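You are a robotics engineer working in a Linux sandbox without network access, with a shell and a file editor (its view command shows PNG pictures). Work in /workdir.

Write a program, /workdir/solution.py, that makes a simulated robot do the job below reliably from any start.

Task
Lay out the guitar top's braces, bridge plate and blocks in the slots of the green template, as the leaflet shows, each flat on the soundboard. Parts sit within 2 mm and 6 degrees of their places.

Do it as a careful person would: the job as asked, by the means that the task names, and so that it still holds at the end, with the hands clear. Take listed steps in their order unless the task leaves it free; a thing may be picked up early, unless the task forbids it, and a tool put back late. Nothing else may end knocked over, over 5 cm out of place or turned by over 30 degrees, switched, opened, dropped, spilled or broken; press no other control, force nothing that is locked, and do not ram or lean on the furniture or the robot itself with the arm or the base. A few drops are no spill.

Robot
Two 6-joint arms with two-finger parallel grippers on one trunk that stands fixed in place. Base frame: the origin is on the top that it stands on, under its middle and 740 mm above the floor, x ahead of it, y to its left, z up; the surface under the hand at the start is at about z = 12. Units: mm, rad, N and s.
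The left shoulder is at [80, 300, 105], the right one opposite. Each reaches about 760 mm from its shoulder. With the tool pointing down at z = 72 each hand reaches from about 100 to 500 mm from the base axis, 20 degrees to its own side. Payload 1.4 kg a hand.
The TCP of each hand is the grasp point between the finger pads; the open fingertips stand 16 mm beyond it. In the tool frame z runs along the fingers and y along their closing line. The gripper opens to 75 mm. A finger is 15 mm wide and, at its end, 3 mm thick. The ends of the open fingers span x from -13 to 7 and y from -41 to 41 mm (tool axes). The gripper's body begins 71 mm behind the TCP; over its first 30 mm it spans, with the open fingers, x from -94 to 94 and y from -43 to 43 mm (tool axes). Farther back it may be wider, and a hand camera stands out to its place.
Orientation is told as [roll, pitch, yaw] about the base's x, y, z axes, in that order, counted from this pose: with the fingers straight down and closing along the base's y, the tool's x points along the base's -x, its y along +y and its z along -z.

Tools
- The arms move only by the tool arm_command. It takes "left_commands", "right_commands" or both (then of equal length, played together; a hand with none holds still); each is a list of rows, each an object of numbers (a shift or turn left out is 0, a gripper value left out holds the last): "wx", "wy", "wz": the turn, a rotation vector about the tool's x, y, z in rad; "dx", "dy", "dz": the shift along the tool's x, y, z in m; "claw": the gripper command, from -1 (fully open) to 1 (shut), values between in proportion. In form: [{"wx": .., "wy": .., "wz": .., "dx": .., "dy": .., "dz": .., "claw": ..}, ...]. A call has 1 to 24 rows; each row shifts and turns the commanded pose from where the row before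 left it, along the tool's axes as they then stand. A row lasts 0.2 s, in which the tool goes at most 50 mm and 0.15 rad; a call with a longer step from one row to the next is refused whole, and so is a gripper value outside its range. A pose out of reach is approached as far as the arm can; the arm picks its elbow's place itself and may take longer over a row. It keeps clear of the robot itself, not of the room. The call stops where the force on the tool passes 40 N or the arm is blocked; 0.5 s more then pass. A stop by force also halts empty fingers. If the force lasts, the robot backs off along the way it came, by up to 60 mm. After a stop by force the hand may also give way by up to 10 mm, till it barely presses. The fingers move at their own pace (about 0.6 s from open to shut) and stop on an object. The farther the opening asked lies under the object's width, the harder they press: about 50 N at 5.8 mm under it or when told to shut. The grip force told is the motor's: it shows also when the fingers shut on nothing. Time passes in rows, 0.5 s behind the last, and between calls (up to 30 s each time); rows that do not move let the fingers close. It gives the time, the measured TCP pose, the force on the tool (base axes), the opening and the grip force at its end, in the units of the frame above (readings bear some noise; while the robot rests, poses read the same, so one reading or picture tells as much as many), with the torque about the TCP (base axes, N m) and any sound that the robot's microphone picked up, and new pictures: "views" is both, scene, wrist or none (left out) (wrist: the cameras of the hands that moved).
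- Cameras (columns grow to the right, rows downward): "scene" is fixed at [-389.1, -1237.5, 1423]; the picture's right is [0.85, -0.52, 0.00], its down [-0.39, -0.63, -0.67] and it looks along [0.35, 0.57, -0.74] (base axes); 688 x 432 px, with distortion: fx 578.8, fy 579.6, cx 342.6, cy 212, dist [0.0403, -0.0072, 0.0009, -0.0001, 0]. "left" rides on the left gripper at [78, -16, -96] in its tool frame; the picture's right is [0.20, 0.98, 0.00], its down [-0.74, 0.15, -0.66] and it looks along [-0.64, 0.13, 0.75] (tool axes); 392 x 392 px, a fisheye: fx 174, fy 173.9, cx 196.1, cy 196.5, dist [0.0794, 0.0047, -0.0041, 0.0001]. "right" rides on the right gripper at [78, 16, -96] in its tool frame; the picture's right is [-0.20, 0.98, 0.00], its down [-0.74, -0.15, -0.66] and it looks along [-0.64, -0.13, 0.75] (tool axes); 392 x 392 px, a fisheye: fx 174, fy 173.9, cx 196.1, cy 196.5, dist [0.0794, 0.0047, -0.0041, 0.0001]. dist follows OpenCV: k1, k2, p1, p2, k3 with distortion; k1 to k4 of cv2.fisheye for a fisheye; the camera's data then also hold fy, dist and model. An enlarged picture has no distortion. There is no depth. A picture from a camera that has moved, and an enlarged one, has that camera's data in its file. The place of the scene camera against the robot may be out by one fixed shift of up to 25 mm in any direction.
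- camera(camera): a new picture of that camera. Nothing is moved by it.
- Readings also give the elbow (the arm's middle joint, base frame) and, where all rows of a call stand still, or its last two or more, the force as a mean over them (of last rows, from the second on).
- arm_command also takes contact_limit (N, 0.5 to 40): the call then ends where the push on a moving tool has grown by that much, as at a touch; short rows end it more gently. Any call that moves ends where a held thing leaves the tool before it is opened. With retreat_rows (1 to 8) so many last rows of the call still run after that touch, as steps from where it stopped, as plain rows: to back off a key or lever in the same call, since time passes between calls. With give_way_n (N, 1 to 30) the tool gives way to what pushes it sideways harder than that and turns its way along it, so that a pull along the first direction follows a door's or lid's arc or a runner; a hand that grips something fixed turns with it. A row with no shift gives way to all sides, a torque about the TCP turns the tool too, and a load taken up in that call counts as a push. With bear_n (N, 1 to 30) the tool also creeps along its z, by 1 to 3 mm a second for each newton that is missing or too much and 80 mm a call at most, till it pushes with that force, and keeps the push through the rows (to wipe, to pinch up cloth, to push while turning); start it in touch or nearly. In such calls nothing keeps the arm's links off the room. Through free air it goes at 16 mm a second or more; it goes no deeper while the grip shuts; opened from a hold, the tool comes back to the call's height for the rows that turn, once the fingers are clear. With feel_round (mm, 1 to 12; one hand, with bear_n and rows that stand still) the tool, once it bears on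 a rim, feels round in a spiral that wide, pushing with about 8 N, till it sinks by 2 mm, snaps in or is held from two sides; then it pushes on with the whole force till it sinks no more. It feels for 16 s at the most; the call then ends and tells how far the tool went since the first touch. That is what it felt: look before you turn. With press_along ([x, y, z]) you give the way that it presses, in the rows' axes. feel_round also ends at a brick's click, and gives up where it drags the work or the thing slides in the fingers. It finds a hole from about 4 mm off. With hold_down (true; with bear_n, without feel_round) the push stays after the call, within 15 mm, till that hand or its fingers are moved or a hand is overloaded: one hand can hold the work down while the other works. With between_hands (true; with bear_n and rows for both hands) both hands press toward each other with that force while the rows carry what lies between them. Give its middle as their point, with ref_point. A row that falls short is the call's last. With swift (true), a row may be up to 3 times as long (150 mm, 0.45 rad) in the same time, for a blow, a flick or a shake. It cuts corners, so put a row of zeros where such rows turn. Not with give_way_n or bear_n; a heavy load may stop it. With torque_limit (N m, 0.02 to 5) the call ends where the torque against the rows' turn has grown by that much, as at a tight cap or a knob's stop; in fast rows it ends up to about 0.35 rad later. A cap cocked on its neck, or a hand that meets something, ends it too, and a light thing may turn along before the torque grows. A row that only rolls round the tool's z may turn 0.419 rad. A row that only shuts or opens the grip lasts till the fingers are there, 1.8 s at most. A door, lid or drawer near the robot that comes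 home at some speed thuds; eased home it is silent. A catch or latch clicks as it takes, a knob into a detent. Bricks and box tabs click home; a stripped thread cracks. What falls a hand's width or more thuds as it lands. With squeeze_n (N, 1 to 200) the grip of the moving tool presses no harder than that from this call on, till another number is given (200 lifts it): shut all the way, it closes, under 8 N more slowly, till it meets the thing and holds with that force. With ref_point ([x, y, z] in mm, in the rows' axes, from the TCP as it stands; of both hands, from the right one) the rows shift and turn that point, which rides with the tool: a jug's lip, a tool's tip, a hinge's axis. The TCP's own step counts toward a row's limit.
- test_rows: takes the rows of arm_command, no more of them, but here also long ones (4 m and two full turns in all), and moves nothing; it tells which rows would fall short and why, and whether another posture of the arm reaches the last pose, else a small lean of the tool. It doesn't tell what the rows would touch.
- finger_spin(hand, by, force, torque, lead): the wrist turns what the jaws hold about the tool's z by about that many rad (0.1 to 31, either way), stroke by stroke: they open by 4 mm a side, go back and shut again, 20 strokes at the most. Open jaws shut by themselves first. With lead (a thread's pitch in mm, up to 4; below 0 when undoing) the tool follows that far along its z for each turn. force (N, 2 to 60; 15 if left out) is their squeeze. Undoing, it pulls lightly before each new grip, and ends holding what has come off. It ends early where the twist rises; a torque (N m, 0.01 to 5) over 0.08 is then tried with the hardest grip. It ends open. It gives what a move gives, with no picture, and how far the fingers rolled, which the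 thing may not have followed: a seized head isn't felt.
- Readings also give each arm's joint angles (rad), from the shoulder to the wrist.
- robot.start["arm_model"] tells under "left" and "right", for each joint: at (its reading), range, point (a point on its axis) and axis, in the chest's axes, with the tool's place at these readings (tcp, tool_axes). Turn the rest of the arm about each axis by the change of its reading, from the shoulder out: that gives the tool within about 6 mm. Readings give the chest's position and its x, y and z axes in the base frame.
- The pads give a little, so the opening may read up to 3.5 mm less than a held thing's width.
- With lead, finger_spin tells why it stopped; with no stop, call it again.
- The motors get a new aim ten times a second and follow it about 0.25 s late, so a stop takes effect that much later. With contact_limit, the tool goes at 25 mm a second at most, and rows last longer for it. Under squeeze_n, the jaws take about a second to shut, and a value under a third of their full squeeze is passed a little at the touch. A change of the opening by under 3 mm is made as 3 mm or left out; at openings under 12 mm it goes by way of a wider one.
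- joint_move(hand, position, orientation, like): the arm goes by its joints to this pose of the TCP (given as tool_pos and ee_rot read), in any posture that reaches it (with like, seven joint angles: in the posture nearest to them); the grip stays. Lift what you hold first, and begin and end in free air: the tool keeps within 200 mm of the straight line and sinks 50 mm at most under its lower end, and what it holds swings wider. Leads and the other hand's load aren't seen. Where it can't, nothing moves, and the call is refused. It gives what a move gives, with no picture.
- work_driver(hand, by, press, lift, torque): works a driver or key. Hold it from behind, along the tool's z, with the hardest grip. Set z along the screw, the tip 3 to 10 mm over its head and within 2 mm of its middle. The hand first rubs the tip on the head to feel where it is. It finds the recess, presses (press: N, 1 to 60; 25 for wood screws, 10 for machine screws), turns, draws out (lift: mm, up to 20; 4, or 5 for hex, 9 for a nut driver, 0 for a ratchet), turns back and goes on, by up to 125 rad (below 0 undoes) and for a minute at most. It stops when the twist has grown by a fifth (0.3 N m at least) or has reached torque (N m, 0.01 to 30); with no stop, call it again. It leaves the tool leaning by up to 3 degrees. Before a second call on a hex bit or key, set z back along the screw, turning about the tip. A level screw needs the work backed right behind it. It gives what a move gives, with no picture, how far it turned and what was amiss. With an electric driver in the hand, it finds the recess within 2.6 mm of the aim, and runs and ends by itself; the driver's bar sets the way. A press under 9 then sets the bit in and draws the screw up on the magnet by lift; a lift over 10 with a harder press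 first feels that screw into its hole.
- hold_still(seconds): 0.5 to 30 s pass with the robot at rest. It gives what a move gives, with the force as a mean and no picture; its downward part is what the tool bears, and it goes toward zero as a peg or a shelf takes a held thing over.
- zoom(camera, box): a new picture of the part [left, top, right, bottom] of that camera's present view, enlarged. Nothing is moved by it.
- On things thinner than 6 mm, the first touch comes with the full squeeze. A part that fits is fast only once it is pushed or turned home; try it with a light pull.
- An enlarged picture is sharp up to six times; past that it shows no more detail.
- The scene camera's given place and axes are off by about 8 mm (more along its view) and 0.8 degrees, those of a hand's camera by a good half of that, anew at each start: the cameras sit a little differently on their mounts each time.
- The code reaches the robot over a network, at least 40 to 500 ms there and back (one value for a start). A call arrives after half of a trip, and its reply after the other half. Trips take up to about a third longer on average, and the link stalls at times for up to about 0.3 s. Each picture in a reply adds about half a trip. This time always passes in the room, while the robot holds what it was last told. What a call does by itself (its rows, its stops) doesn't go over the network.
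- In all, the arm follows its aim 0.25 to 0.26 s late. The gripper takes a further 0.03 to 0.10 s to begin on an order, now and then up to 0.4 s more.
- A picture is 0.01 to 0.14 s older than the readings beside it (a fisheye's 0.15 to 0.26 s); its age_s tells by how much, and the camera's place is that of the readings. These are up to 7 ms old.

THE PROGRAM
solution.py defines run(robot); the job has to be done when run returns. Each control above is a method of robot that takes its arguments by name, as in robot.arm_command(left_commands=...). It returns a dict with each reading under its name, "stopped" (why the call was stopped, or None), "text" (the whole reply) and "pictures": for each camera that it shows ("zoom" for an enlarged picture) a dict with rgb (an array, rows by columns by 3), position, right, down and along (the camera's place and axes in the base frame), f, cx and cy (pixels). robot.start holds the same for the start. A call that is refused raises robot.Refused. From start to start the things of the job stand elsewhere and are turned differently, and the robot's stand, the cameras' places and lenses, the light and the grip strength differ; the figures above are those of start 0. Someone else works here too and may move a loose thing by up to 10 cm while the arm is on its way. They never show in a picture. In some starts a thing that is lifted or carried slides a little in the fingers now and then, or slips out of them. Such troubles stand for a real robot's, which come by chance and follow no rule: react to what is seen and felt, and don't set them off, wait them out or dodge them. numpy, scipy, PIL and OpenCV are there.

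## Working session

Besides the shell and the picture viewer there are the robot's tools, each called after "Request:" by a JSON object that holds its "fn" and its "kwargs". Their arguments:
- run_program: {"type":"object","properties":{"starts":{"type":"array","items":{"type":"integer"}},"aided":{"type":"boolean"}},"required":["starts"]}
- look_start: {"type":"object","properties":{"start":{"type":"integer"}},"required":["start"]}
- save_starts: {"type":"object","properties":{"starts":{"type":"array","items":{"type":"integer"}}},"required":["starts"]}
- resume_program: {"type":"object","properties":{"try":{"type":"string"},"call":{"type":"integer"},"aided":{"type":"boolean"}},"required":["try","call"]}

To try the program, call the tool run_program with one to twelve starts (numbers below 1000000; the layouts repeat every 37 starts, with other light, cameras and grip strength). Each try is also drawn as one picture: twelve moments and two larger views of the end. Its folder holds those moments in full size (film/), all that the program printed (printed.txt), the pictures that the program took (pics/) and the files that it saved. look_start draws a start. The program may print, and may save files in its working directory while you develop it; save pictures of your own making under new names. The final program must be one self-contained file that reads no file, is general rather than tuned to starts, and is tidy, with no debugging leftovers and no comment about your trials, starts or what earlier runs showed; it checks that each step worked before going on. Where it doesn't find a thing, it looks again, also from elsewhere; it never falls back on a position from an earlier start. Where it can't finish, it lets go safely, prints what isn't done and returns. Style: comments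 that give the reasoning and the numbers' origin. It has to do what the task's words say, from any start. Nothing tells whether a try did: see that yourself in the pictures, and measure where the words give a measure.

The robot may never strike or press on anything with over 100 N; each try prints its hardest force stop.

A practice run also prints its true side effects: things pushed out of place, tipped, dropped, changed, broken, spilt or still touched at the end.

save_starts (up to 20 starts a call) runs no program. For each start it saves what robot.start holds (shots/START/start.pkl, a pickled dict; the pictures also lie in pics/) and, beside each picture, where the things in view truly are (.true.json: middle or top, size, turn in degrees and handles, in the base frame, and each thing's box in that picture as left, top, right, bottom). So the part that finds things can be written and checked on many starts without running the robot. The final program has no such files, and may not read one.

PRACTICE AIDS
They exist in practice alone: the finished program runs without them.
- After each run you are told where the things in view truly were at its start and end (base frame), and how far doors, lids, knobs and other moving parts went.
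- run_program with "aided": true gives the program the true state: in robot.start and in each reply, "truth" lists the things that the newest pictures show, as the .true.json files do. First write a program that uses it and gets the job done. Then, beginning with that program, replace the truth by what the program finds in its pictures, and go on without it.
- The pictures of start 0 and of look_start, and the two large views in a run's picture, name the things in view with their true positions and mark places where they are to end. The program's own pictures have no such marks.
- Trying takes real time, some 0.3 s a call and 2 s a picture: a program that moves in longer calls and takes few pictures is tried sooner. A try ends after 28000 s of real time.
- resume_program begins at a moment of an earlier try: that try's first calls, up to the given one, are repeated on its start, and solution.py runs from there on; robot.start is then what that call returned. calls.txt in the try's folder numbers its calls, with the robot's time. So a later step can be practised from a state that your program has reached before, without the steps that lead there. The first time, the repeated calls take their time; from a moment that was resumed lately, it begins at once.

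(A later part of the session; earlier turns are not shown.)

```bash
cd /workdir && cat src/60_survey.py
```

```text
# ----------------------------------------------------------------------------------------------
# Getting to know the bench
# ----------------------------------------------------------------------------------------------

class Part:
    def __init__(self, shape, pose, served=False):
        self.shape, self.pose = shape, shape.right_way_up(pose)
        self.served = served  # whether it may lie on or against a stand
        self.slot = None  # once it was seen to sit in one

    @property
    def stances(self):
        return self.shape.stances_at(self.pose)

    @property
    def level(self):
        return abs(self.pose[2, :3]).max() > np.cos(0.06)

    @property
    def solid(self):
        return moved_planes(self.shape.planes, self.pose)

    @property
    def corners(self):
        return place(self.pose, self.shape.corners)

    @property
    def lowest(self):
        return self.corners[:, 2].min()

    @property
    def middle(self):
        return place(self.pose, self.shape.middle)


class Survey:
    """Moves the arms about, and finds the template and the parts with the hands' cameras."""

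    OVER_BLOCKS = 85.0
    SLANTS = (0.6, -0.5, 0.0)  # of the first, second and third close look at a patch

    def __init__(self, robot):
        self.robot = robot
        self.arms = [Arm(robot, side) for side in ("left", "right")]
        self.space = Space(self.arms)
        self.parts = self.space.parts
        self.template = Template()
        self.calibration = None
        self.random = self.space.random
        self.patches = []  # of wood colour, not yet explained
        self.examined = []  # patches that showed no missing part, once for each close look
        self.seen_from = np.full(self.space.bare.shape, np.inf)  # the least distance from which each cell was seen
        self.spilt = False  # whether a part may have come to lie on the work board

    @property
    def template_pose(self):
        return self.calibration.template_pose

    def other(self, arm):
        return self.arms[arm is self.arms[0]]

    def nearest_first(self, point):
        return sorted(self.arms, key=lambda arm: norm(arm.linkage.foot - point))

    def park(self, arm):
        if norm(arm.q - arm.folded()) > 0.2:
            arm.follow(self.space.route(arm, arm.folded()), rest=0)

    def travel(self, arm, posture, floor=LOW_THINGS):
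        """Take an arm to a posture by a free way, with the other one folded away unless it holds out a part."""
        if self.other(arm).part is None:
            self.park(self.other(arm))
        arm.follow(self.space.route(arm, posture, floor), 25 if arm.part else 35)
        if norm((arm.tool - arm.frames(posture)[-1])[:3, 3]) > 5:
            arm.settle()
            arm.follow([posture])

    def look_at(self, arm, points, distance, toward=UP, spin=None):
        for posture in self.space.viewpoints(arm, np.atleast_2d(points), distance, toward, spin, self.OVER_BLOCKS)[:3]:
            with contextlib.suppress(Setback):
                return self.travel(arm, posture, self.OVER_BLOCKS)
        raise Setback("no place to look from")

    def begin(self):
        """Fold the arms, look all round, and calibrate on the template."""
        if self.calibration: return  #DEV
        for arm in self.arms:
            mounted = arm.find_mount()
            drawn_in = arm.FOLDED + arm.q * [1, 0, 0, 0, 0, 1]
            arm.follow([drawn_in, arm.folded()])
            if not mounted and not arm.find_mount():
                raise Setback(f"the {arm.side} camera does not show its fingers")
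        sweep = []
        for arm in self.arms:
            for azimuth in np.linspace(1.5, -0.9, 5):
                arm.follow([arm.folded(azimuth, 1.5)])
                sweep.append((arm, arm.look()))
                self.space.carve(sweep[-1][1], doubt=0.08)  # an uncalibrated hand is some degrees off
            arm.follow([arm.folded()], rest=0)
        self.space.refresh()
        scene = View(self.robot.camera(camera="scene")["pictures"]["scene"])
        for view in [scene, *sorted((view for _, view in sweep), key=lambda v: -(greenness(v.rgb) > 0.15).sum())[:3]]:
            if self.calibrate(self.template.search(view, (300, 0), 600, np.radians(np.arange(0, 360, 4)))[0]):
                break
        else:
            raise Setback("the template was not found")
        self.space.forget()
        self.space.refresh(self.template_pose)
        for arm, view in sweep:
            view.anchor(arm)
            self.take_in(view)
            keep('sweep', view)  #DEV

    def calibrate(self, guess):
        """Sight the template with both arms from several sides. Tells whether it is where guessed."""
        self.calibration = Calibration(self.arms, guess)
        for arm in self.nearest_first(guess[:3, 3]):
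            inward = unit(arm.linkage.foot - guess[:3, 3])
            for distance, slant, spin in ((350, 0.5, 0), (240, 0.3, 1.5), (300, 0.9, -1.5), (220, 0.3, 0)):
                pose = self.template_pose
                with contextlib.suppress(Setback):
                    self.look_at(arm, place(pose, (20, 0, 0)), distance, unit(UP + slant * inward), spin)
                    view = arm.zoom(place(pose, self.template.points), least=0.5)
                    self.calibration.add(view, self.sight_template([view], 45))
                    self.calibration.solve()
            if not self.calibration.sightings[arm.side]:
                return False
        return True

    def sight_template(self, views, doubt=5):
        self.template.solids = [part.solid for part in self.parts]
        self.template.filled = [part.slot for part in self.parts if part.slot]
        fit = self.template.find(views, self.template_pose, doubt)
        keep('sight', views, fit)  #DEV
        log('sight', views[0].side, fit.share, fit.count, tw(inverse(self.template_pose) @ fit.pose))  #DEV
        if fit.share < 0.6 or fit.count < 50:
            raise Setback("the template does not show")
        return fit

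    def pin(self, views):
        """Correct views from one place so that they show the template just where it is known to be."""
        motion = self.template_pose @ inverse(self.sight_template(views).pose)
        for view in views:
            view.correct(motion)

    def floor_under(self, points, margin=0.0):
        """The height of the bench, or of the work board or the template for points within `margin` mm of these."""
        beyond = self.template.look_up(self.template.beyond_outline, place(inverse(self.template_pose), points), 1e3)
        return np.select([beyond < margin, self.space.distance_to_board(points) < margin], [TEMPLATE_HEIGHT, BOARD_HEIGHT])

    def within_reach(self, points):
        return (np.min([norm(points - arm.linkage.foot) for arm in self.arms], 0) < 760) & (points[..., 0] > -30)

    def solids(self, but=None):
        """What may hide a part: the other parts, the hand that holds it, the work board, and the walls of a slot."""
        board = [(x, y, z) for x, y in itertools.product(*np.transpose(BOARD)[:2]) for z in (0, BOARD_HEIGHT)]
        sheet = [(x, y, z) for x, y in OUTLINE[::4] for z in (0, TEMPLATE_HEIGHT - 3.5)]
        under = self.template_pose @ shift(z=-TEMPLATE_HEIGHT)
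        return ([part.solid for part in self.parts if part is not but]
                + [solid for arm in self.arms if arm.part for solid in gripper_solids(arm.tool, arm.opening)]
                + [moved_planes(hull_planes(points), under) for points in (board, sheet)])

    def wood_in(self, view, where=True):
        """A view's wood masks, and the patches in it that belong to no known part.

        The work board has wood colours of its own, so only a view that is pinned to it is searched there.
        """
        masks, pinned = wood_masks(view), view.correction is not None
        pixels = np.stack(np.meshgrid(*map(np.arange, view.size)), -1)
        bottom, middle, top = (view.on_level(pixels, z) for z in (0, BOARD_HEIGHT, TEMPLATE_HEIGHT))
        floors = np.where(self.floor_under(top, 3) == TEMPLATE_HEIGHT, TEMPLATE_HEIGHT, self.floor_under(middle, 3))
        plain = where & (floors == 0) & (self.floor_under(bottom, 3) == 0)  # where no wood is to be expected
        if pinned:
            board = (floors == BOARD_HEIGHT) & (self.floor_under(middle, -2) == BOARD_HEIGHT) & view.clear_pixels(2)
            if board.any():  # it has the parts' hue, but is darker
                masks["pale"][board] *= view.rgb[board, 1] > min(1.2 * np.median(view.rgb[board, 1]), BLEACHED)
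            plain |= board | (self.template.look_up(self.template.within_green, place(inverse(self.template_pose), top)) > 2)
        mm_per_pixel, patches = norm(middle - view.eye) / view.focal[0], []
        for wood in ("pale", "red"):
            wooden = masks[wood] > 0.5
            new = wooden & (plain | (floors > 0) * (pinned and wood == "red"))
            for part in self.parts:
                new[new] = ~hidden(view.eye, bottom[new], [part.solid], 2 if part.slot else 4)
            seeds = distance_transform_edt(new) > np.maximum(1, 1.2 / mm_per_pixel) * pinned  # less the slivers along edges
            masks[wood][wooden & ~new] = 0.5
            if seeds.any():  # a patch is followed some way into the wood that belongs there, as across a slot
                near = distance_transform_edt(~seeds) * mm_per_pixel < 6
                patches += patches_in(view, wood, wooden & near & (plain | pinned), floors * pinned)
        return masks, [patch for patch in patches if self.within_reach(patch.middle)
                       and (pinned or np.median(self.space.distance_to_board(patch.points)) > 7)]

    def take_in(self, view):
        """Note the free space, the bare bench and the wood that a wide view shows. Gives the wood's patches."""
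        if self.spilt and norm(view.eye - self.template_pose[:3, 3]) < 450:
            with contextlib.suppress(Setback):
                self.pin([view])
        cells, (masks, patches) = self.space.cells, self.wood_in(view, ground_mask(view))
        distances = norm(cells - view.eye)
        better = ((distances < np.minimum(2.2 * view.eye[2], np.maximum(self.seen_from, 330)))
                  & (sample(view.clear_pixels(10).astype(np.float32), view.project(cells)) > 0.9))
        around = np.array([(x, y, 0) for x in (-3.3, 0, 3.3) for y in (-3.3, 0, 3.3)])
        if better.any():
            self.space.bare[better] = sample(masks["bench"], view.project(cells[better][:, None] + around)).min(1) > 0.5
            self.seen_from[better] = distances[better]
        self.space.carve(view)
        self.space.refresh(self.template_pose)
        self.patches += patches
        keep('take_in', view, [(p.wood, p.points) for p in patches])  #DEV
        return patches

    def explained(self, patch):
        loose = [part.solid for part in self.parts if part.slot is None]
        return hidden(patch.eye, patch.points, loose, 6 + patch.distance / 40).mean() > 0.8

    def look_with_either(self, points, distance, toward=UP):
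        """Look at points with the nearer empty hand, or else with the other. Gives the arm that does."""
        for arm in self.nearest_first(points.mean(0)):
            if arm.part is None:
                with contextlib.suppress(Setback):
                    self.look_at(arm, points, distance, toward)
                    return arm
        raise Setback("no place to look from")

    def side_view(self, a, b, slant, lengthwise=0.0):
        """The way from which to see the top and the handier side and end of a part that lies from a to b."""
        inward = min((arm.linkage.foot - (a + b) / 2 for arm in self.arms), key=norm)
        inward *= np.sign(norm(inward) - 230)  # close to its foot an arm can only look from farther out
        across, along = (way * np.sign(dot(way, inward)) for way in (unit(np.cross(b - a, UP)), unit(b - a)))
        return unit(UP + slant * across + lengthwise * along)

    def same_patch(self, patch, others):
        """The one of the other patches that shows the same thing."""
        near = [other for other in others if patch.gap(other) < 30 and not self.explained(other)]
        if not near:
            raise Setback("the patch has gone")
        return min(near, key=patch.gap)

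    def look_closely(self, patch, slant):
        """Gives the arm that has looked at a patch, and the missing shapes that fit it, each with its fit."""
        for spare in (0, 25, 50):  # step back while the patch runs out of the picture
            a, b = patch.ends(self.random)
            ends = np.array([a, b]) + np.outer((-spare, spare), unit(b - a))
            arm = self.look_with_either(ends, 190 + 0.3 * norm(b - a) + spare, self.side_view(a, b, slant))
            overview = arm.look()
            wide = self.same_patch(patch, self.take_in(overview))
            patch.points = wide.points
            view = arm.zoom(grown(wide.points, 12))
            view.correct(overview.correction)
            if view.shows(grown(wide.ends(self.random), 6)).all():
                break
        masks, patches = self.wood_in(view)
        shapes = dict.fromkeys(LOWER_CROSS if shape.notch else shape for shape in self.missing() + [SPACER])
        return arm, recognise(view, masks[patch.wood], self.same_patch(wide, patches), shapes, self.solids(), self.random)

    def examine(self, patch, slant):
        """Find out what makes a patch, and add it to the known parts if it is a missing one."""
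        self.examined.append(patch)
        arm, found = self.look_closely(patch, slant)
        parts = [Part(shape, fit.pose) for shape, fit in found]
        if parts and parts[0].shape is not SPACER and (parts[0].pose[2, 2] < 0.85 or found[0][1].share < 0.7):
            # What seems to have toppled, or fits poorly, has to look the same from another side.
            arm, again = self.look_closely(patch, 0.0 if slant else self.SLANTS[0])
            errors = {part: fit.error + second.error for part, (_, fit) in zip(parts, found) for shape, second in again[::-1]
                      if shape is part.shape and norm(part.corners[:, None] - place(second.pose, shape.corners)).min(1).max() < 12
                      and (part.pose[:3, 2] @ second.pose[:3, 2]) ** (1 if shape.taper else 2) > 0.8}
            parts = sorted(errors, key=lambda part: errors[part] - 0.5 * part.pose[2, 2])
            log('confirmed', [(p.shape.name, round(float(errors[p]), 2), pp(p.pose)) for p in parts[:2]])  #DEV
        if not parts:
            return
        part = self.tell_cross_brace(arm, parts[0]) if parts[0].shape.notch else parts[0]
        if part.shape is SPACER:
            self.examined += [patch] * (len(self.SLANTS) - 1)
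        elif part.shape in self.missing():
            self.examined.pop()  # what is left of the patch is another thing
            self.adopt(arm, part)

    def adopt(self, arm, part):
        on_bench = not self.floor_under(part.corners).any()
        part.served = on_bench and part.shape.thin
        if on_bench and part.level and not part.served and part.lowest < 8:
            self.calibration.add_level(arm, part.middle * [1, 1, 0] + part.lowest * UP, 3)
        self.parts.append(part)
        self.space.flat |= part.shape.distance(place(inverse(part.pose), self.space.cells)) < 30
        self.space.refresh(self.template_pose)

    def lose(self, part):
        """Forget a part that is not where it was thought to be."""
        self.parts.remove(part)
        self.space.bare &= part.shape.distance(place(inverse(shift(z=-part.lowest) @ part.pose), self.space.cells)) > 30

    def doubt(self, point, radius):
        """Forget what was seen of the bench round a point, so that a search looks there again."""
        self.spilt |= self.space.distance_to_board(point) < radius
        self.seen_from[norm((self.space.cells - point)[..., :2]) < radius] = np.inf
        self.examined = [patch for patch in self.examined if norm(patch.middle - point) > radius + 70]
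        self.patches = []

    def tell_cross_brace(self, arm, part):
        """Which cross brace lies there and in which pose, by its notch. One in its foot shows only from aslant."""
        places = place(part.pose, [(NOTCH_X, 0, 8), (-NOTCH_X, 0, 8)])
        for slant in (None, 0.9, -0.9):
            if slant:
                arm = self.look_with_either(places, 190, self.side_view(*places, slant))
            view = arm.zoom(grown(places, 20))
            seen = fit_edges(Silhouette(part.shape, self.solids()), [view], part.pose, (4, 2, 1), (0.1, 3, 1, 0.01, 0.01, 0.01))
            signs = notch_signs(view, seen.pose)
            log('notch', signs.ravel(), pp(seen.pose))  #DEV
            keep('notch', view, seen.pose)  #DEV
            second, first = np.sort(signs.ravel())[-2:]
            face, end = np.unravel_index(signs.argmax(), (2, 2))
            if first > max(0.08, 2.5 * second):
                return Part((LOWER_CROSS, UPPER_CROSS)[face], part.pose @ turn(2, np.pi * end))
        raise Setback("the notch of a cross brace does not show")

    def missing(self):
        shapes = [slot.shape for slot in SLOTS]
        for part in self.parts:
            shapes.remove(part.shape)
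        return shapes

    def search(self, shapes, near=None):
        """Look for missing parts of these shapes: twice at each patch of wood, where the bench was seen worst, at each patch again."""
        cells = self.space.cells
        for _ in range(80):
            woods = {shape.wood for shape in self.missing() if shape in shapes}
            self.patches = [patch for patch in self.patches if not self.explained(patch)]
            if not woods:
                break
            here = min((arm.tool[:3, 3] for arm in self.arms), key=lambda point: point[2]) if near is None else near
            looks = {patch: sum(patch.gap(other) < 15 or patch is other for other in self.examined)
                     for patch in self.patches if patch.wood in woods}
            fewest = min(looks.values(), default=len(self.SLANTS))
            on_bench = self.within_reach(cells) & ((distance_transform_edt(~self.space.bare) < 6) | (self.floor_under(cells) > 0))
            poorly_seen = cv2.blur((on_bench & (self.seen_from > 380)).astype(np.float32), (15, 15)) * on_bench
            with contextlib.suppress(Setback):
                if fewest > 1 and poorly_seen.max() > 0.04:
                    target = cells.reshape(-1, 3)[(poorly_seen / (norm(cells - here) + 200)).argmax()]
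                    self.seen_from[(norm(cells - target) < 80) & (self.seen_from > 380)] = 380
                    log('explore', target)  #DEV
                    self.take_in(self.look_with_either(target[None], 260).look())
                elif fewest < len(self.SLANTS):
                    self.examine(min((patch for patch in looks if looks[patch] == fewest),
                                     key=lambda patch: norm(patch.middle - here) + patch.distance), self.SLANTS[fewest])
                else:
                    break
        self.calibration.solve()
```

```bash
cd /workdir && cat src/55_grasps.py src/70_handling.py
```

```text
# ----------------------------------------------------------------------------------------------
# Grasps
# ----------------------------------------------------------------------------------------------

GRASP = np.dtype([("tool", float, (4, 4)),  # the tool's pose in the part's frame before the fingers shut
                  ("grip", float, (4, 4)),  # the part's pose in the tool's frame after that
                  ("stance", object), ("opening", float),
                  ("tips", float),  # the fingertips' height over the part's underside
                  ("pitch", float),  # how far the hand leans toward its camera's side
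                  ("square", bool),  # whether both pads meet the part flat
                  ("cost", float)])  # for leaning, and for gripping off the middle


def best_first(grasps):
    return grasps[np.argsort(grasps["cost"], kind="stable")].view(np.recarray)


@functools.cache
def grasps_of(stance, fine):
    """Ways to take a part that lies in a stance, best first.

    The fine ones are square and leave free what goes into the slot. The others go deeper and reach
    farther: the hand may roll over the part or stand askew to it, and the squeeze turns it straight.
    """
    shape, length, width = stance.shape, stance.length, stance.width
    corners = place(stance.pose, shape.corners)
    flank = corners[abs(corners[:, 1]) > width / 2 - 0.1]  # the corners of the faces that the pads meet
    top = flank[:, 2].max()
    low, tall = top < 9, top > LOW_THINGS
    shared = min(np.ptp(flank[flank[:, 1] * side > 0, 0]) for side in (-1, 1))  # the length of the shorter face
    span = max(0, 0.6 * (length / 2 - 30) if fine else min(shared / 2 - 8, length / 4 + 20))
    pitches = np.arange(-8, 9, 4) if fine and shape.thin else np.arange(-20, 36, 5) if fine else np.arange(-30, 56, 5)
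    rolls = [0] if fine else [-6, 0, 6] if width > top else np.arange(-40, 41, 8)
    skews = [0] if fine or width > 16 else np.arange(-20, 21, 10)
    flip, offset, pitch, roll, skew = (values.ravel() for values in np.meshgrid(
        (0, np.pi), np.unique(np.linspace(-span, span, 13 if fine else 7)), *map(np.radians, (pitches, rolls, skews))))
    tips = top - 25 if tall else min(top / 2, 6.5) if fine else 0.0
    overlap = top - tips - 3
    gap = (width * np.cos(roll) + overlap * abs(np.sin(roll))) / np.cos(skew) + 2 * overlap * abs(np.tan(skew))
    opening = np.minimum(gap + np.where((roll == 0) | tall, 13, 6), Arm.FULL_OPENING)
    # The middle between the fingertips lies over the lowest corner of a tip by this much:
    height = tips + 6 * abs(np.sin(pitch)) * np.cos(roll) + (not tall) * (opening / 2 + 3) * abs(np.sin(roll))
    over = top - height
    lead = 4 * np.tanh(3 * pitch) * (length < 9)  # a very short flank is met with the tip's lower corner
    hand = TOOL_DOWN @ shift(-lead) @ turn(1, -pitch) @ shift(-np.mean(FINGERTIP_X), 0, -FINGERTIP_Z)
    depth = over * np.cos(roll) - (width - over * abs(np.tan(roll))) / 2 * abs(np.sin(roll))
    held = inverse(stance.pose) @ shift(flank[:, 0].mean()) @ turn(2, flip) @ shift(offset)
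    grasps = np.recarray(len(flip), GRASP)
    grasps.tool = held @ turn(2, skew) @ shift(0, over / 2 * np.tan(roll), height) @ turn(0, roll) @ hand
    grasps.grip = inverse(held @ shift(z=top - depth) @ hand)
    grasps.stance, grasps.opening, grasps.tips, grasps.pitch = stance, opening, tips, pitch
    grasps.square = (roll == 0) & (skew == 0)
    # The camera should see the end that points its way; its view ends 0.36 rad off the tool's z.
    end = place_each(grasps.grip @ turn(2, flip), np.array([[-length / 2, 0, 0]]))[:, 0] - (78, 0, -96)
    unseen = np.maximum(np.arctan2(end[:, 0], end[:, 2]) - 0.33, 0)
    grasps.cost = (3 * pitch ** 2 + (offset / min(length / 2, 50)) ** 2 + 30 * fine * unseen + (width > 35) + ~grasps.square
                   + 150 / np.clip(top - 6, 0.5, 16) * roll ** 2 + length / 15 * skew ** 2)
    along = offset * np.cos(flip)
    sunk = np.interp(length / 2 - abs(along), (0, shape.taper + 1e-6), (top - TOE_HEIGHT, 0)) * (stance is shape.stances[0])
    usable = (gap < 68) & (depth + 4 * abs(np.sin(pitch)) - sunk > (1.5 if low else 3.5))
    if stance.across[2]:  # on its side, only the middle of a tapered part has parallel flanks
        usable &= abs(along) < length / 2 - shape.taper + 8
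    if shape.notch:
        usable &= abs(along - NOTCH_X) > 17
    return best_first(grasps[usable])


# ----------------------------------------------------------------------------------------------
# Taking a part up, laying it down and seating it
# ----------------------------------------------------------------------------------------------

CARRY_HEIGHT = 46.0  # of a carried part's underside: clear of the low things and the seated braces
RELEASE = 8.0  # how far the fingers open to let go
FULL_PITCH = 0.14  # of a part as it enters its slot


def raised(tool, rise):
    """Tool poses drawn back along the fingers till they are so much higher."""
    return tool @ shift(z=rise / tool[..., 2, 2])


def lowest(shape, poses):
    return place_each(poses, shape.corners)[..., 2].min(-1)


def lifted(shape, poses):
    """A part's poses at the carrying height over the given ones."""
    return shift(z=np.maximum(CARRY_HEIGHT - lowest(shape, poses), 15)) @ poses


def squared(stance, grip):
    """A part's pose in the tool's frame once flat pads have turned it straight and centred it."""
    across, tips = grip[:3, :3] @ stance.across, shift(z=FINGERTIP_Z)
    grip = tips @ aligning(across, (0, across[1], 0)) @ inverse(tips) @ grip
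    return shift(y=-place(grip, stance.shape.middle)[1]) @ grip


def tipped(shape, end, side, x=0.0, y=0.0, z=0.0, roll=1.0, pitch=1.0):
    """Poses of a part, in its seat's frame, with the corner at one end and side (1 or -1) lowest.

    That corner lies x and y toward its walls and z higher than when seated. Roll and pitch count
    in full tilts: at these the corner hangs 2 mm under its neighbour, and the part's first 30 mm
    alone dip into the slot.
    """
    corner = shift(end * shape.length / 2, side * shape.width / 2)
    tilt = turn(1, end * pitch * FULL_PITCH) @ turn(0, -side * roll * min(0.28, 2 / shape.width))
    return corner @ shift(end * x, side * y, z) @ tilt @ inverse(corner)


def insertion(shape, end, side, lever):
    """The poses at which a part, held `lever` mm from its leading end, is aimed to work it into its slot.

    The slot has half a mm of play and the arm errs by two. So the lowest corner is dipped in well
    away from the walls, and pushed against the side wall and then the end wall; the soft joints take
    up what is aimed too far (0.4 N for each mm). From there the part is let down flat and rocked.
    """
    dip = 1 + lever / 30  # a long part pivots between the pads, so it can be aimed deeper
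    rim = SLOT_DEPTH - 2  # the corner's height while the other side lies on the rim
    level = (dip - 1) / lever / FULL_PITCH
    return tipped(shape, end, side, *np.transpose([
        (-3, -2, 7, 1, 1), (-3, -2, rim - 0.7 * dip, 1, 1), (-3, 8, rim - 1.2 * dip, 1, 1),
        (-3, 1, -dip, 0.5, 1), (7, 1, -dip, 0.3, 1), (3, 0.5, -dip - 1, 0.3, level),
        (1, -3, -1.5, -0.3, 0), (0, 3, -1.5, 0.3, 0), (0, 0, -3, 0, 0)]))


class Handler(Survey):
    def __init__(self, robot):
        super().__init__(robot)
        self.snags = []  # places where a grasp has failed

    def view_part(self, arm, part, doubt):
        """An enlarged view of what shows of a part that may lie `doubt` mm off."""
        points = place(part.pose, part.shape.edge_points)
        points = points[View(arm.first_picture, arm).shows(points)]
        if len(points) < 10:
            raise Setback(f"the {part.shape.name} is out of sight")
        return arm.zoom(grown(points, doubt))

    def track(self, views, part, spread, wider=None, least=0.5):
        """Fit a part anew, near where it was; if that fits badly, search for it within the wider spread."""
        outline, wider = Silhouette(part.shape, self.solids(part)), np.array(spread if wider is None else wider)
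        fit = min((fit_edges(outline, views, part.pose, reaches, spread) for reaches in ((1, 0.6), (4, 2.5, 1.5, 1, 0.6))),
                  key=lambda fit: fit.error)  # the wide reach alone may catch the edge of a slot behind the part
        for _ in range(3):
            if fit.share < 0.85:
                starts = np.array([part.pose @ from_twist(twist) for twist in self.random.normal(size=(400, 6)) * wider])
                start = outline.search(views[-1], wood_masks(views[-1])[part.shape.wood], starts, wider / 2, self.random)
                other = fit_edges(outline, views, start, (3, 1.5, 1, 0.6), wider, part.pose)
                fit = other if other.error < 0.7 * fit.error else fit
        keep('track', views[-1], part.shape, part.pose, fit, outline.solids)  #DEV
        log('track', part.shape.name, fit.share, fit.count, tw(inverse(part.pose) @ fit.pose).round(1), 'z', fit.pose[2, 3])  #DEV
        if fit.share < least:
            raise Setback(f"the {part.shape.name} is not where it was")
        part.pose = fit.pose

    def track_held(self, arm, view, square=True):
        """See how the part lies in the hand. Square pads keep it straight, but it may slide between them."""
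        askew, spread = 0.05 if arm.stance.height < 8 else 0.01, arm.stance.spread
        if square:
            self.track([view], arm.part, spread(3, 0.3, 0.4, 0.02, 0.02, askew), spread(6, 0.3, 4, 0.02, 0.15, askew))
        else:
            self.track([view], arm.part, spread(5, 1, 2, 0.2, 0.1, 0.05))
        arm.grip = inverse(arm.tool) @ arm.part.pose

    def can_take(self, arm, part, poses, grasps):
        """Which grasps are feasible for a part in a pose, or in one pose each. Places that have failed come last."""
        tools = poses @ grasps.tool
        away = np.where(grasps.square[:, None, None], lifted(part.shape, poses) @ grasps.tool, tools)
        good = self.space.feasible(arm, [tools, raised(tools, CARRY_HEIGHT), away], grasps.opening, part)
        failures = (norm(tools[:, None, :2, 3] - np.reshape(self.snags, (-1, 3))[:, :2]) < 14).sum(1)
        return good & (failures == failures[good].min(initial=99))

    def can_put(self, arm, part, poses, grasps):
        tools = [pose @ inverse(grasps.grip) for pose in (poses, lifted(part.shape, poses))]
        return self.space.feasible(arm, tools, np.array([stance.width + RELEASE for stance in grasps.stance]), part)

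    def can_lead(self, arm, part, seat, grips, lead, gap=2.0):
        """With which grips a part can be tipped into a seat with that corner first."""
        tools = seat @ insertion(part.shape, *lead, part.shape.length / 2)[::2, None] @ inverse(grips)
        return self.space.feasible(arm, tools, np.full(len(grips), part.shape.width), part, None, gap)

    def feel_floor(self, arm, part, grasp):
        """Touch what lies under the fingertips, since pictures tell heights poorly. Gives the pose to shut them in."""
        tool, stance = part.pose @ grasp.tool, grasp.stance
        corners = place(tool, [(x, y * (grasp.opening / 2 + 3), FINGERTIP_Z) for x in FINGERTIP_X for y in (-1, 1)])
        planned = corners[:, 2].min()
        underside = place(part.pose @ inverse(stance.pose), place(stance.pose @ grasp.tool, FINGERTIP_Z * UP) * [1, 0, 0])
        floors = np.r_[self.floor_under(corners, -4), self.floor_under(corners, 4), [STAND_HEIGHT] * int(part.served)]
        if underside[2] > floors.max() + 6 or not arm.lower(shift(z=floors.max() + 4 - planned) @ tool, np.ptp(floors) + 9):
            return tool
        felt = planned + (arm.tool - tool)[2, 3] + 0.3  # the hand bends by that much at a touch
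        rise = np.clip(felt - floors[abs(felt - floors).argmin()], -2, 3)
        beneath = floors[abs(underside[2] - floors).argmin()]
        if part.level and abs(beneath - underside[2]) < 4:
            rise += beneath - underside[2]
        log('floor at', felt, 'part', underside[2], np.unique(floors), 'rise', rise, 'planned', planned, part.level)  #DEV
        part.pose = shift(z=rise) @ part.pose
        if underside[2] + rise + stance.height - felt < 2:
            self.snags.append(underside)
            raise Setback(f"something lies under the fingers beside the {part.shape.name}")
        if part.served:  # the fingers stay over the stand if the part lies on it, and go deep if it leans against it
            planned += 0.8 if part.level else -4
        return shift(z=max(planned + rise, felt + 0.6) - corners[:, 2].min()) @ tool

    def pick(self, arm, part, grasp):
        """Take a part from where it lies, or from the other hand."""
        shape, stance, handed = part.shape, grasp.stance, self.other(arm).part is part
        sway, tilt = (1.5, 0.01) if part.level else (3, 0.05)
        arm.open_to(grasp.opening)
        self.travel(arm, arm.solve(raised(part.pose @ grasp.tool, CARRY_HEIGHT)))
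        arm.settle()
        self.track([self.view_part(arm, part, 12)], part, stance.spread(5, 5, sway, tilt, tilt, 0.03), least=0.62)
        arm.glide(raised(part.pose @ grasp.tool, stance.height - grasp.tips + 3), rest=3)
        self.track([self.view_part(arm, part, 6)], part, stance.spread(1, 1, 1, tilt / 2, tilt / 2, 0.02))
        tool = part.pose @ grasp.tool if stance.height > LOW_THINGS else self.feel_floor(arm, part, grasp)
        arm.reach(tool)
        arm.open_to(0)
        log('shut', arm.opening, tw(inverse(tool) @ arm.tool).round(1))  #DEV
        # A part that is held askew reads wider; on the template that may as well be a pinched wall of a slot.
        straight = grasp.square and part.level or self.floor_under(part.corners).any()
        if not -3.6 < arm.opening - stance.width < (1.5 if straight else 6):
            self.snags.append(tool[:3, 3])
            raise Setback(f"the fingers missed the {shape.name}")
        if handed:
            self.let_go(self.other(arm))
        arm.part, arm.stance, part.served = part, stance, False
        arm.grip = squared(stance, inverse(arm.tool) @ part.pose) if grasp.square and not handed else grasp.grip
        arm.lift(lifted(shape, arm.tool @ arm.grip) @ inverse(arm.grip) if grasp.square else raised(arm.tool, CARRY_HEIGHT))
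        self.track_held(arm, self.view_part(arm, part, 10), grasp.square and not handed)

    def strokes(self, arm, part):
        """Pairs of tool poses, best first: the shut fingers laid over a part's nearer end, and pulled toward the arm."""
        outward = flat_pose(*part.middle[:2], part.lowest, np.arctan2(*(part.middle - arm.linkage.foot)[1::-1]))
        x, y, _ = place(inverse(outward) @ part.pose, part.shape.edge_points).T
        side = -np.sign(x @ y)
        edge = max(side * y) - 6  # only the low end is covered, so that the pull does not topple the part
        beyond, pull, lean = (values.ravel() for values in np.mgrid[8:-50:-3, 60:10:-15, 0.5:1.06:0.05])
        hand = turn(1, -lean) @ turn(2, side * np.pi / 2) @ TOOL_DOWN @ shift(-FINGERTIP_X[1], 0, -FINGERTIP_Z)
        starts = outward @ shift(max(x[side * y > edge]) + beyond, side * edge, 4) @ hand
        pulls = outward @ shift(-pull) @ inverse(outward)
        good = self.space.feasible(arm, [starts, shift(z=12) @ starts, pulls @ starts], 0 * pull, part, gap=4)
        good &= self.space.distance_to_parts(place_each(pulls @ part.pose, part.shape.outline), part).min(1) > 8
        good &= beyond > 4 - np.ptp(x[side * y > edge])
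        return np.stack([starts, pulls @ starts], 1)[good]

    def draw_nearer(self, part):
        """Drag a low part that no grasp reaches: with shut fingers a hand can lean, and so reach, farther."""
        arm, stance = self.nearest_first(part.middle)[0], part.stances[0]
        strokes = inverse(part.pose) @ self.strokes(arm, part)
        if len(strokes) == 0 or stance.height > LOW_THINGS or norm(part.middle - arm.linkage.foot) < 550:
            raise Setback(f"no way to move the {part.shape.name}")
        start, end = strokes[0]
        log('plan draw', part.shape.name, len(strokes), pp(part.pose @ start), pp(part.pose @ end))  #DEV
        arm.open_to(0)
        self.travel(arm, arm.solve(raised(shift(z=12) @ part.pose @ start, CARRY_HEIGHT - 12)))
        arm.settle()
        self.track([self.view_part(arm, part, 12)], part, stance.spread(5, 5, 1.5, 0.01, 0.01, 0.03), least=0.62)
        arm.glide(shift(z=12) @ part.pose @ start, rest=3)
        self.track([self.view_part(arm, part, 6)], part, stance.spread(1, 1, 1, 0.005, 0.005, 0.02))
        touched = arm.lower(shift(z=7) @ part.pose @ start, 14)
        log('draw touch', touched, (arm.tool - part.pose @ start)[:3, 3])  #DEV
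        pull = shift(*(part.pose @ (end - start))[:3, 3])
        pressed = arm.frames(arm.goal)[-1]
        arm.glide(*np.linspace(pressed, pull @ pressed, 7)[1:], pace=4)
        part.pose = pull @ part.pose
        arm.lift(shift(z=CARRY_HEIGHT) @ arm.tool)
        self.track([self.view_part(arm, part, 30)], part, stance.spread(5, 5, 1.5, 0.01, 0.01, 0.1), stance.spread(12, 12, 1.5, 0.01, 0.01, 0.6), 0.7)

    def let_go(self, arm):
        arm.glide(arm.tool)  # takes the strain out of the arm, which would else jump as the fingers open
        arm.part = arm.grip = None
        arm.open_to(arm.opening + RELEASE)
        arm.lift(raised(arm.tool, 35))

    def lay_down(self, arm, spot):
        """Put the held part on the bench in this pose; if that is a little tilted, it drops onto its face."""
        part = arm.part
        self.travel(arm, arm.solve(lifted(part.shape, spot) @ inverse(arm.grip)))
        arm.settle()
        touched = arm.lower(shift(z=7) @ spot @ inverse(arm.grip), 15)
        log('laid', touched, pp(inverse(spot) @ part.pose))  #DEV
        if not touched or part.lowest > 14:
            raise Setback(f"the {part.shape.name} did not come down on the bench")
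        self.let_go(arm)
        foot = part.pose @ inverse(part.stances[0].pose)
        part.pose = flat_pose(*foot[:2, 3], part.lowest / 2, yaw_of(foot)) @ part.stances[0].pose

    def sight_seat(self, arm, seat):
        """See the held part and the template from one place. Gives the seat, told in the template's frame, as seen."""
        views = [arm.look(), self.view_part(arm, arm.part, 15)]
        self.track_held(arm, views[1])
        return self.sight_template(views).pose @ seat

    def insert(self, arm, seat, end, side):
        """Work the held part into a seat, told in the base frame, with one corner first."""
        part, shape = arm.part, arm.part.shape
        # Set down askew on the rims first: that lays it level in the hand and tells its height.
        if shape is not UPPER_CROSS and arm.lower(seat @ shift(-3 * end, -2 * side, SLOT_DEPTH + 3) @ inverse(arm.grip), 7):
            rest = inverse(seat) @ part.pose
            held = place(rest, inverse(arm.grip)[:3, 3] * [1, 0, 0])
            log('rim at', held[2], pp(rest))  #DEV
            if abs(held[2] - SLOT_DEPTH) < 5:
                arm.grip = inverse(arm.tool) @ seat @ flat_pose(*rest[:2, 3], SLOT_DEPTH - 0.3, yaw_of(rest))
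        tools = seat @ insertion(shape, end, side, shape.length / 2 - end * inverse(arm.grip)[0, 3]) @ inverse(arm.grip)
        c = np.array([(1, 1, 0), (-1, 1, 0)]) * shape.size / 2 * (end, side, 1)  #DEV
        def show(tag): log(tag, ((place(inverse(seat) @ arm.tool @ arm.grip, c) - c) * (end, side, 1)).round(1), 'F', (arm.force @ seat[:3, :3] * (end, side, 1)).round())  #DEV
        arm.glide(tools[0], pace=6)
        arm.glide(*tools[1:3], pace=2)
        show('side')  #DEV
        arm.glide(*tools[3:5], pace=2)
        show('end')  #DEV
        arm.glide(*tools[5:], pace=1.5)
        show('home')  #DEV

    def is_home(self, arm, seat, seen, leniency):
        """Whether the held part is in a seat, told in the template's frame and as it was seen."""
        held = inverse(arm.grip)[:3, 3] * [1, 0, 0]
        if arm.part.shape.thin:
            seen = self.sight_template([arm.look()]).pose @ seat
        off = place(inverse(seen) @ arm.part.pose, held) - held
        log('OFF', arm.part.shape.name, off.round(1), arm.force)  #DEV
        # The fingertips meet the template before a thin part is down; it sinks in when let go.
        return (abs(off[:2]) - leniency < (2.2, 1)).all() if arm.part.shape.thin else off[2] - leniency < 0.7

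    def seat_part(self, arm, seat):
        """Carry the held part to a seat, told in the template's frame, and leave it there."""
        part, seen = arm.part, self.template_pose @ seat
        hover = shift(z=24 if part.shape is UPPER_CROSS else 12)
        leads = [lead for lead in part.shape.leads if self.can_lead(arm, part, seen, arm.grip[None], lead, -5)[0]]
        leads.sort(key=lambda lead: -lead[0] * arm.grip[0, 0])  # the end on the camera's side is seen best
        if not leads:
            raise Setback(f"the {part.shape.name} is held too awkwardly")
        self.travel(arm, arm.solve(lifted(part.shape, seen) @ inverse(arm.grip)))
        for attempt, choice in enumerate((0, 1, 0, 2, 1)):
            arm.glide(hover @ seen @ inverse(arm.grip), pace=8)
            arm.settle()
            seen = self.sight_seat(arm, seat)
            self.insert(arm, seen, *leads[choice % len(leads)])
            if self.is_home(arm, seat, seen, 0.15 * attempt):
                self.let_go(arm)
                return
        raise Setback(f"the {part.shape.name} does not go into its slot")

    def nearest_seat(self, part, slot):
        return min((self.template_pose @ seat for seat in slot.seats), key=lambda seat: norm(seat[:3, 0] - part.pose[:3, 0]))

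    def sits(self, part, slot):
        """Whether all corners lie at their places as far as pictures tell; one that is caught on the rim lies 4 mm high."""
        off = place(inverse(self.nearest_seat(part, slot)), part.corners) - part.shape.corners
        return (abs(off) - part.shape.height / 60 < (1.9, 1.9, 1.5)).all()

    def view_aslant(self, arm, part, slant):
        """An enlarged view of a part on the template from one of its sides."""
        self.look_at(arm, part.corners, 190 + 0.3 * part.shape.length, unit(UP + slant * part.pose[:3, 1]))
        view = arm.zoom(grown(part.corners, 20))
        self.pin([arm.look(), view])
        return view

    def inspect(self, part, slot):
        """Look for a part at a slot. Note that it sits in it, where else it lies, or that it is lost.

        It takes views from two sides to tell a part that lies too high from one that lies aside.
        """
        seat, views, seen = self.nearest_seat(part, slot), [], None
        near, far = self.nearest_first(seat[:3, 3])
        part.slot = None
        for arm, slant in ((near, 0.7), (near, -0.7), (far, 0.7), (far, -0.7), (near, 0.4), (near, -0.4)):
            with contextlib.suppress(Setback):
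                part.pose = seat
                views.append(self.view_aslant(arm, part, slant))
                if np.ptp([np.arctan2(*place(inverse(seat), view.eye)[1:]) for view in views]) > 0.4:
                    self.track(views, part, (1, 1, 2, 0.05, 0.05, 0.01), (4, 4, 3, 0.3, 0.1, 0.03), least=0.6)
                    log('INSPECT', part.shape.name, len(views), abs(place(inverse(seat), part.corners) - part.shape.corners).max(0).round(1))  #DEV
                    if self.sits(part, slot):
                        part.pose, part.slot = seat, slot
                        return
                    if seen is not None:
                        return
                    seen = part.pose
        if seen is None:
            self.lose(part)
        else:
            part.pose = seen
```

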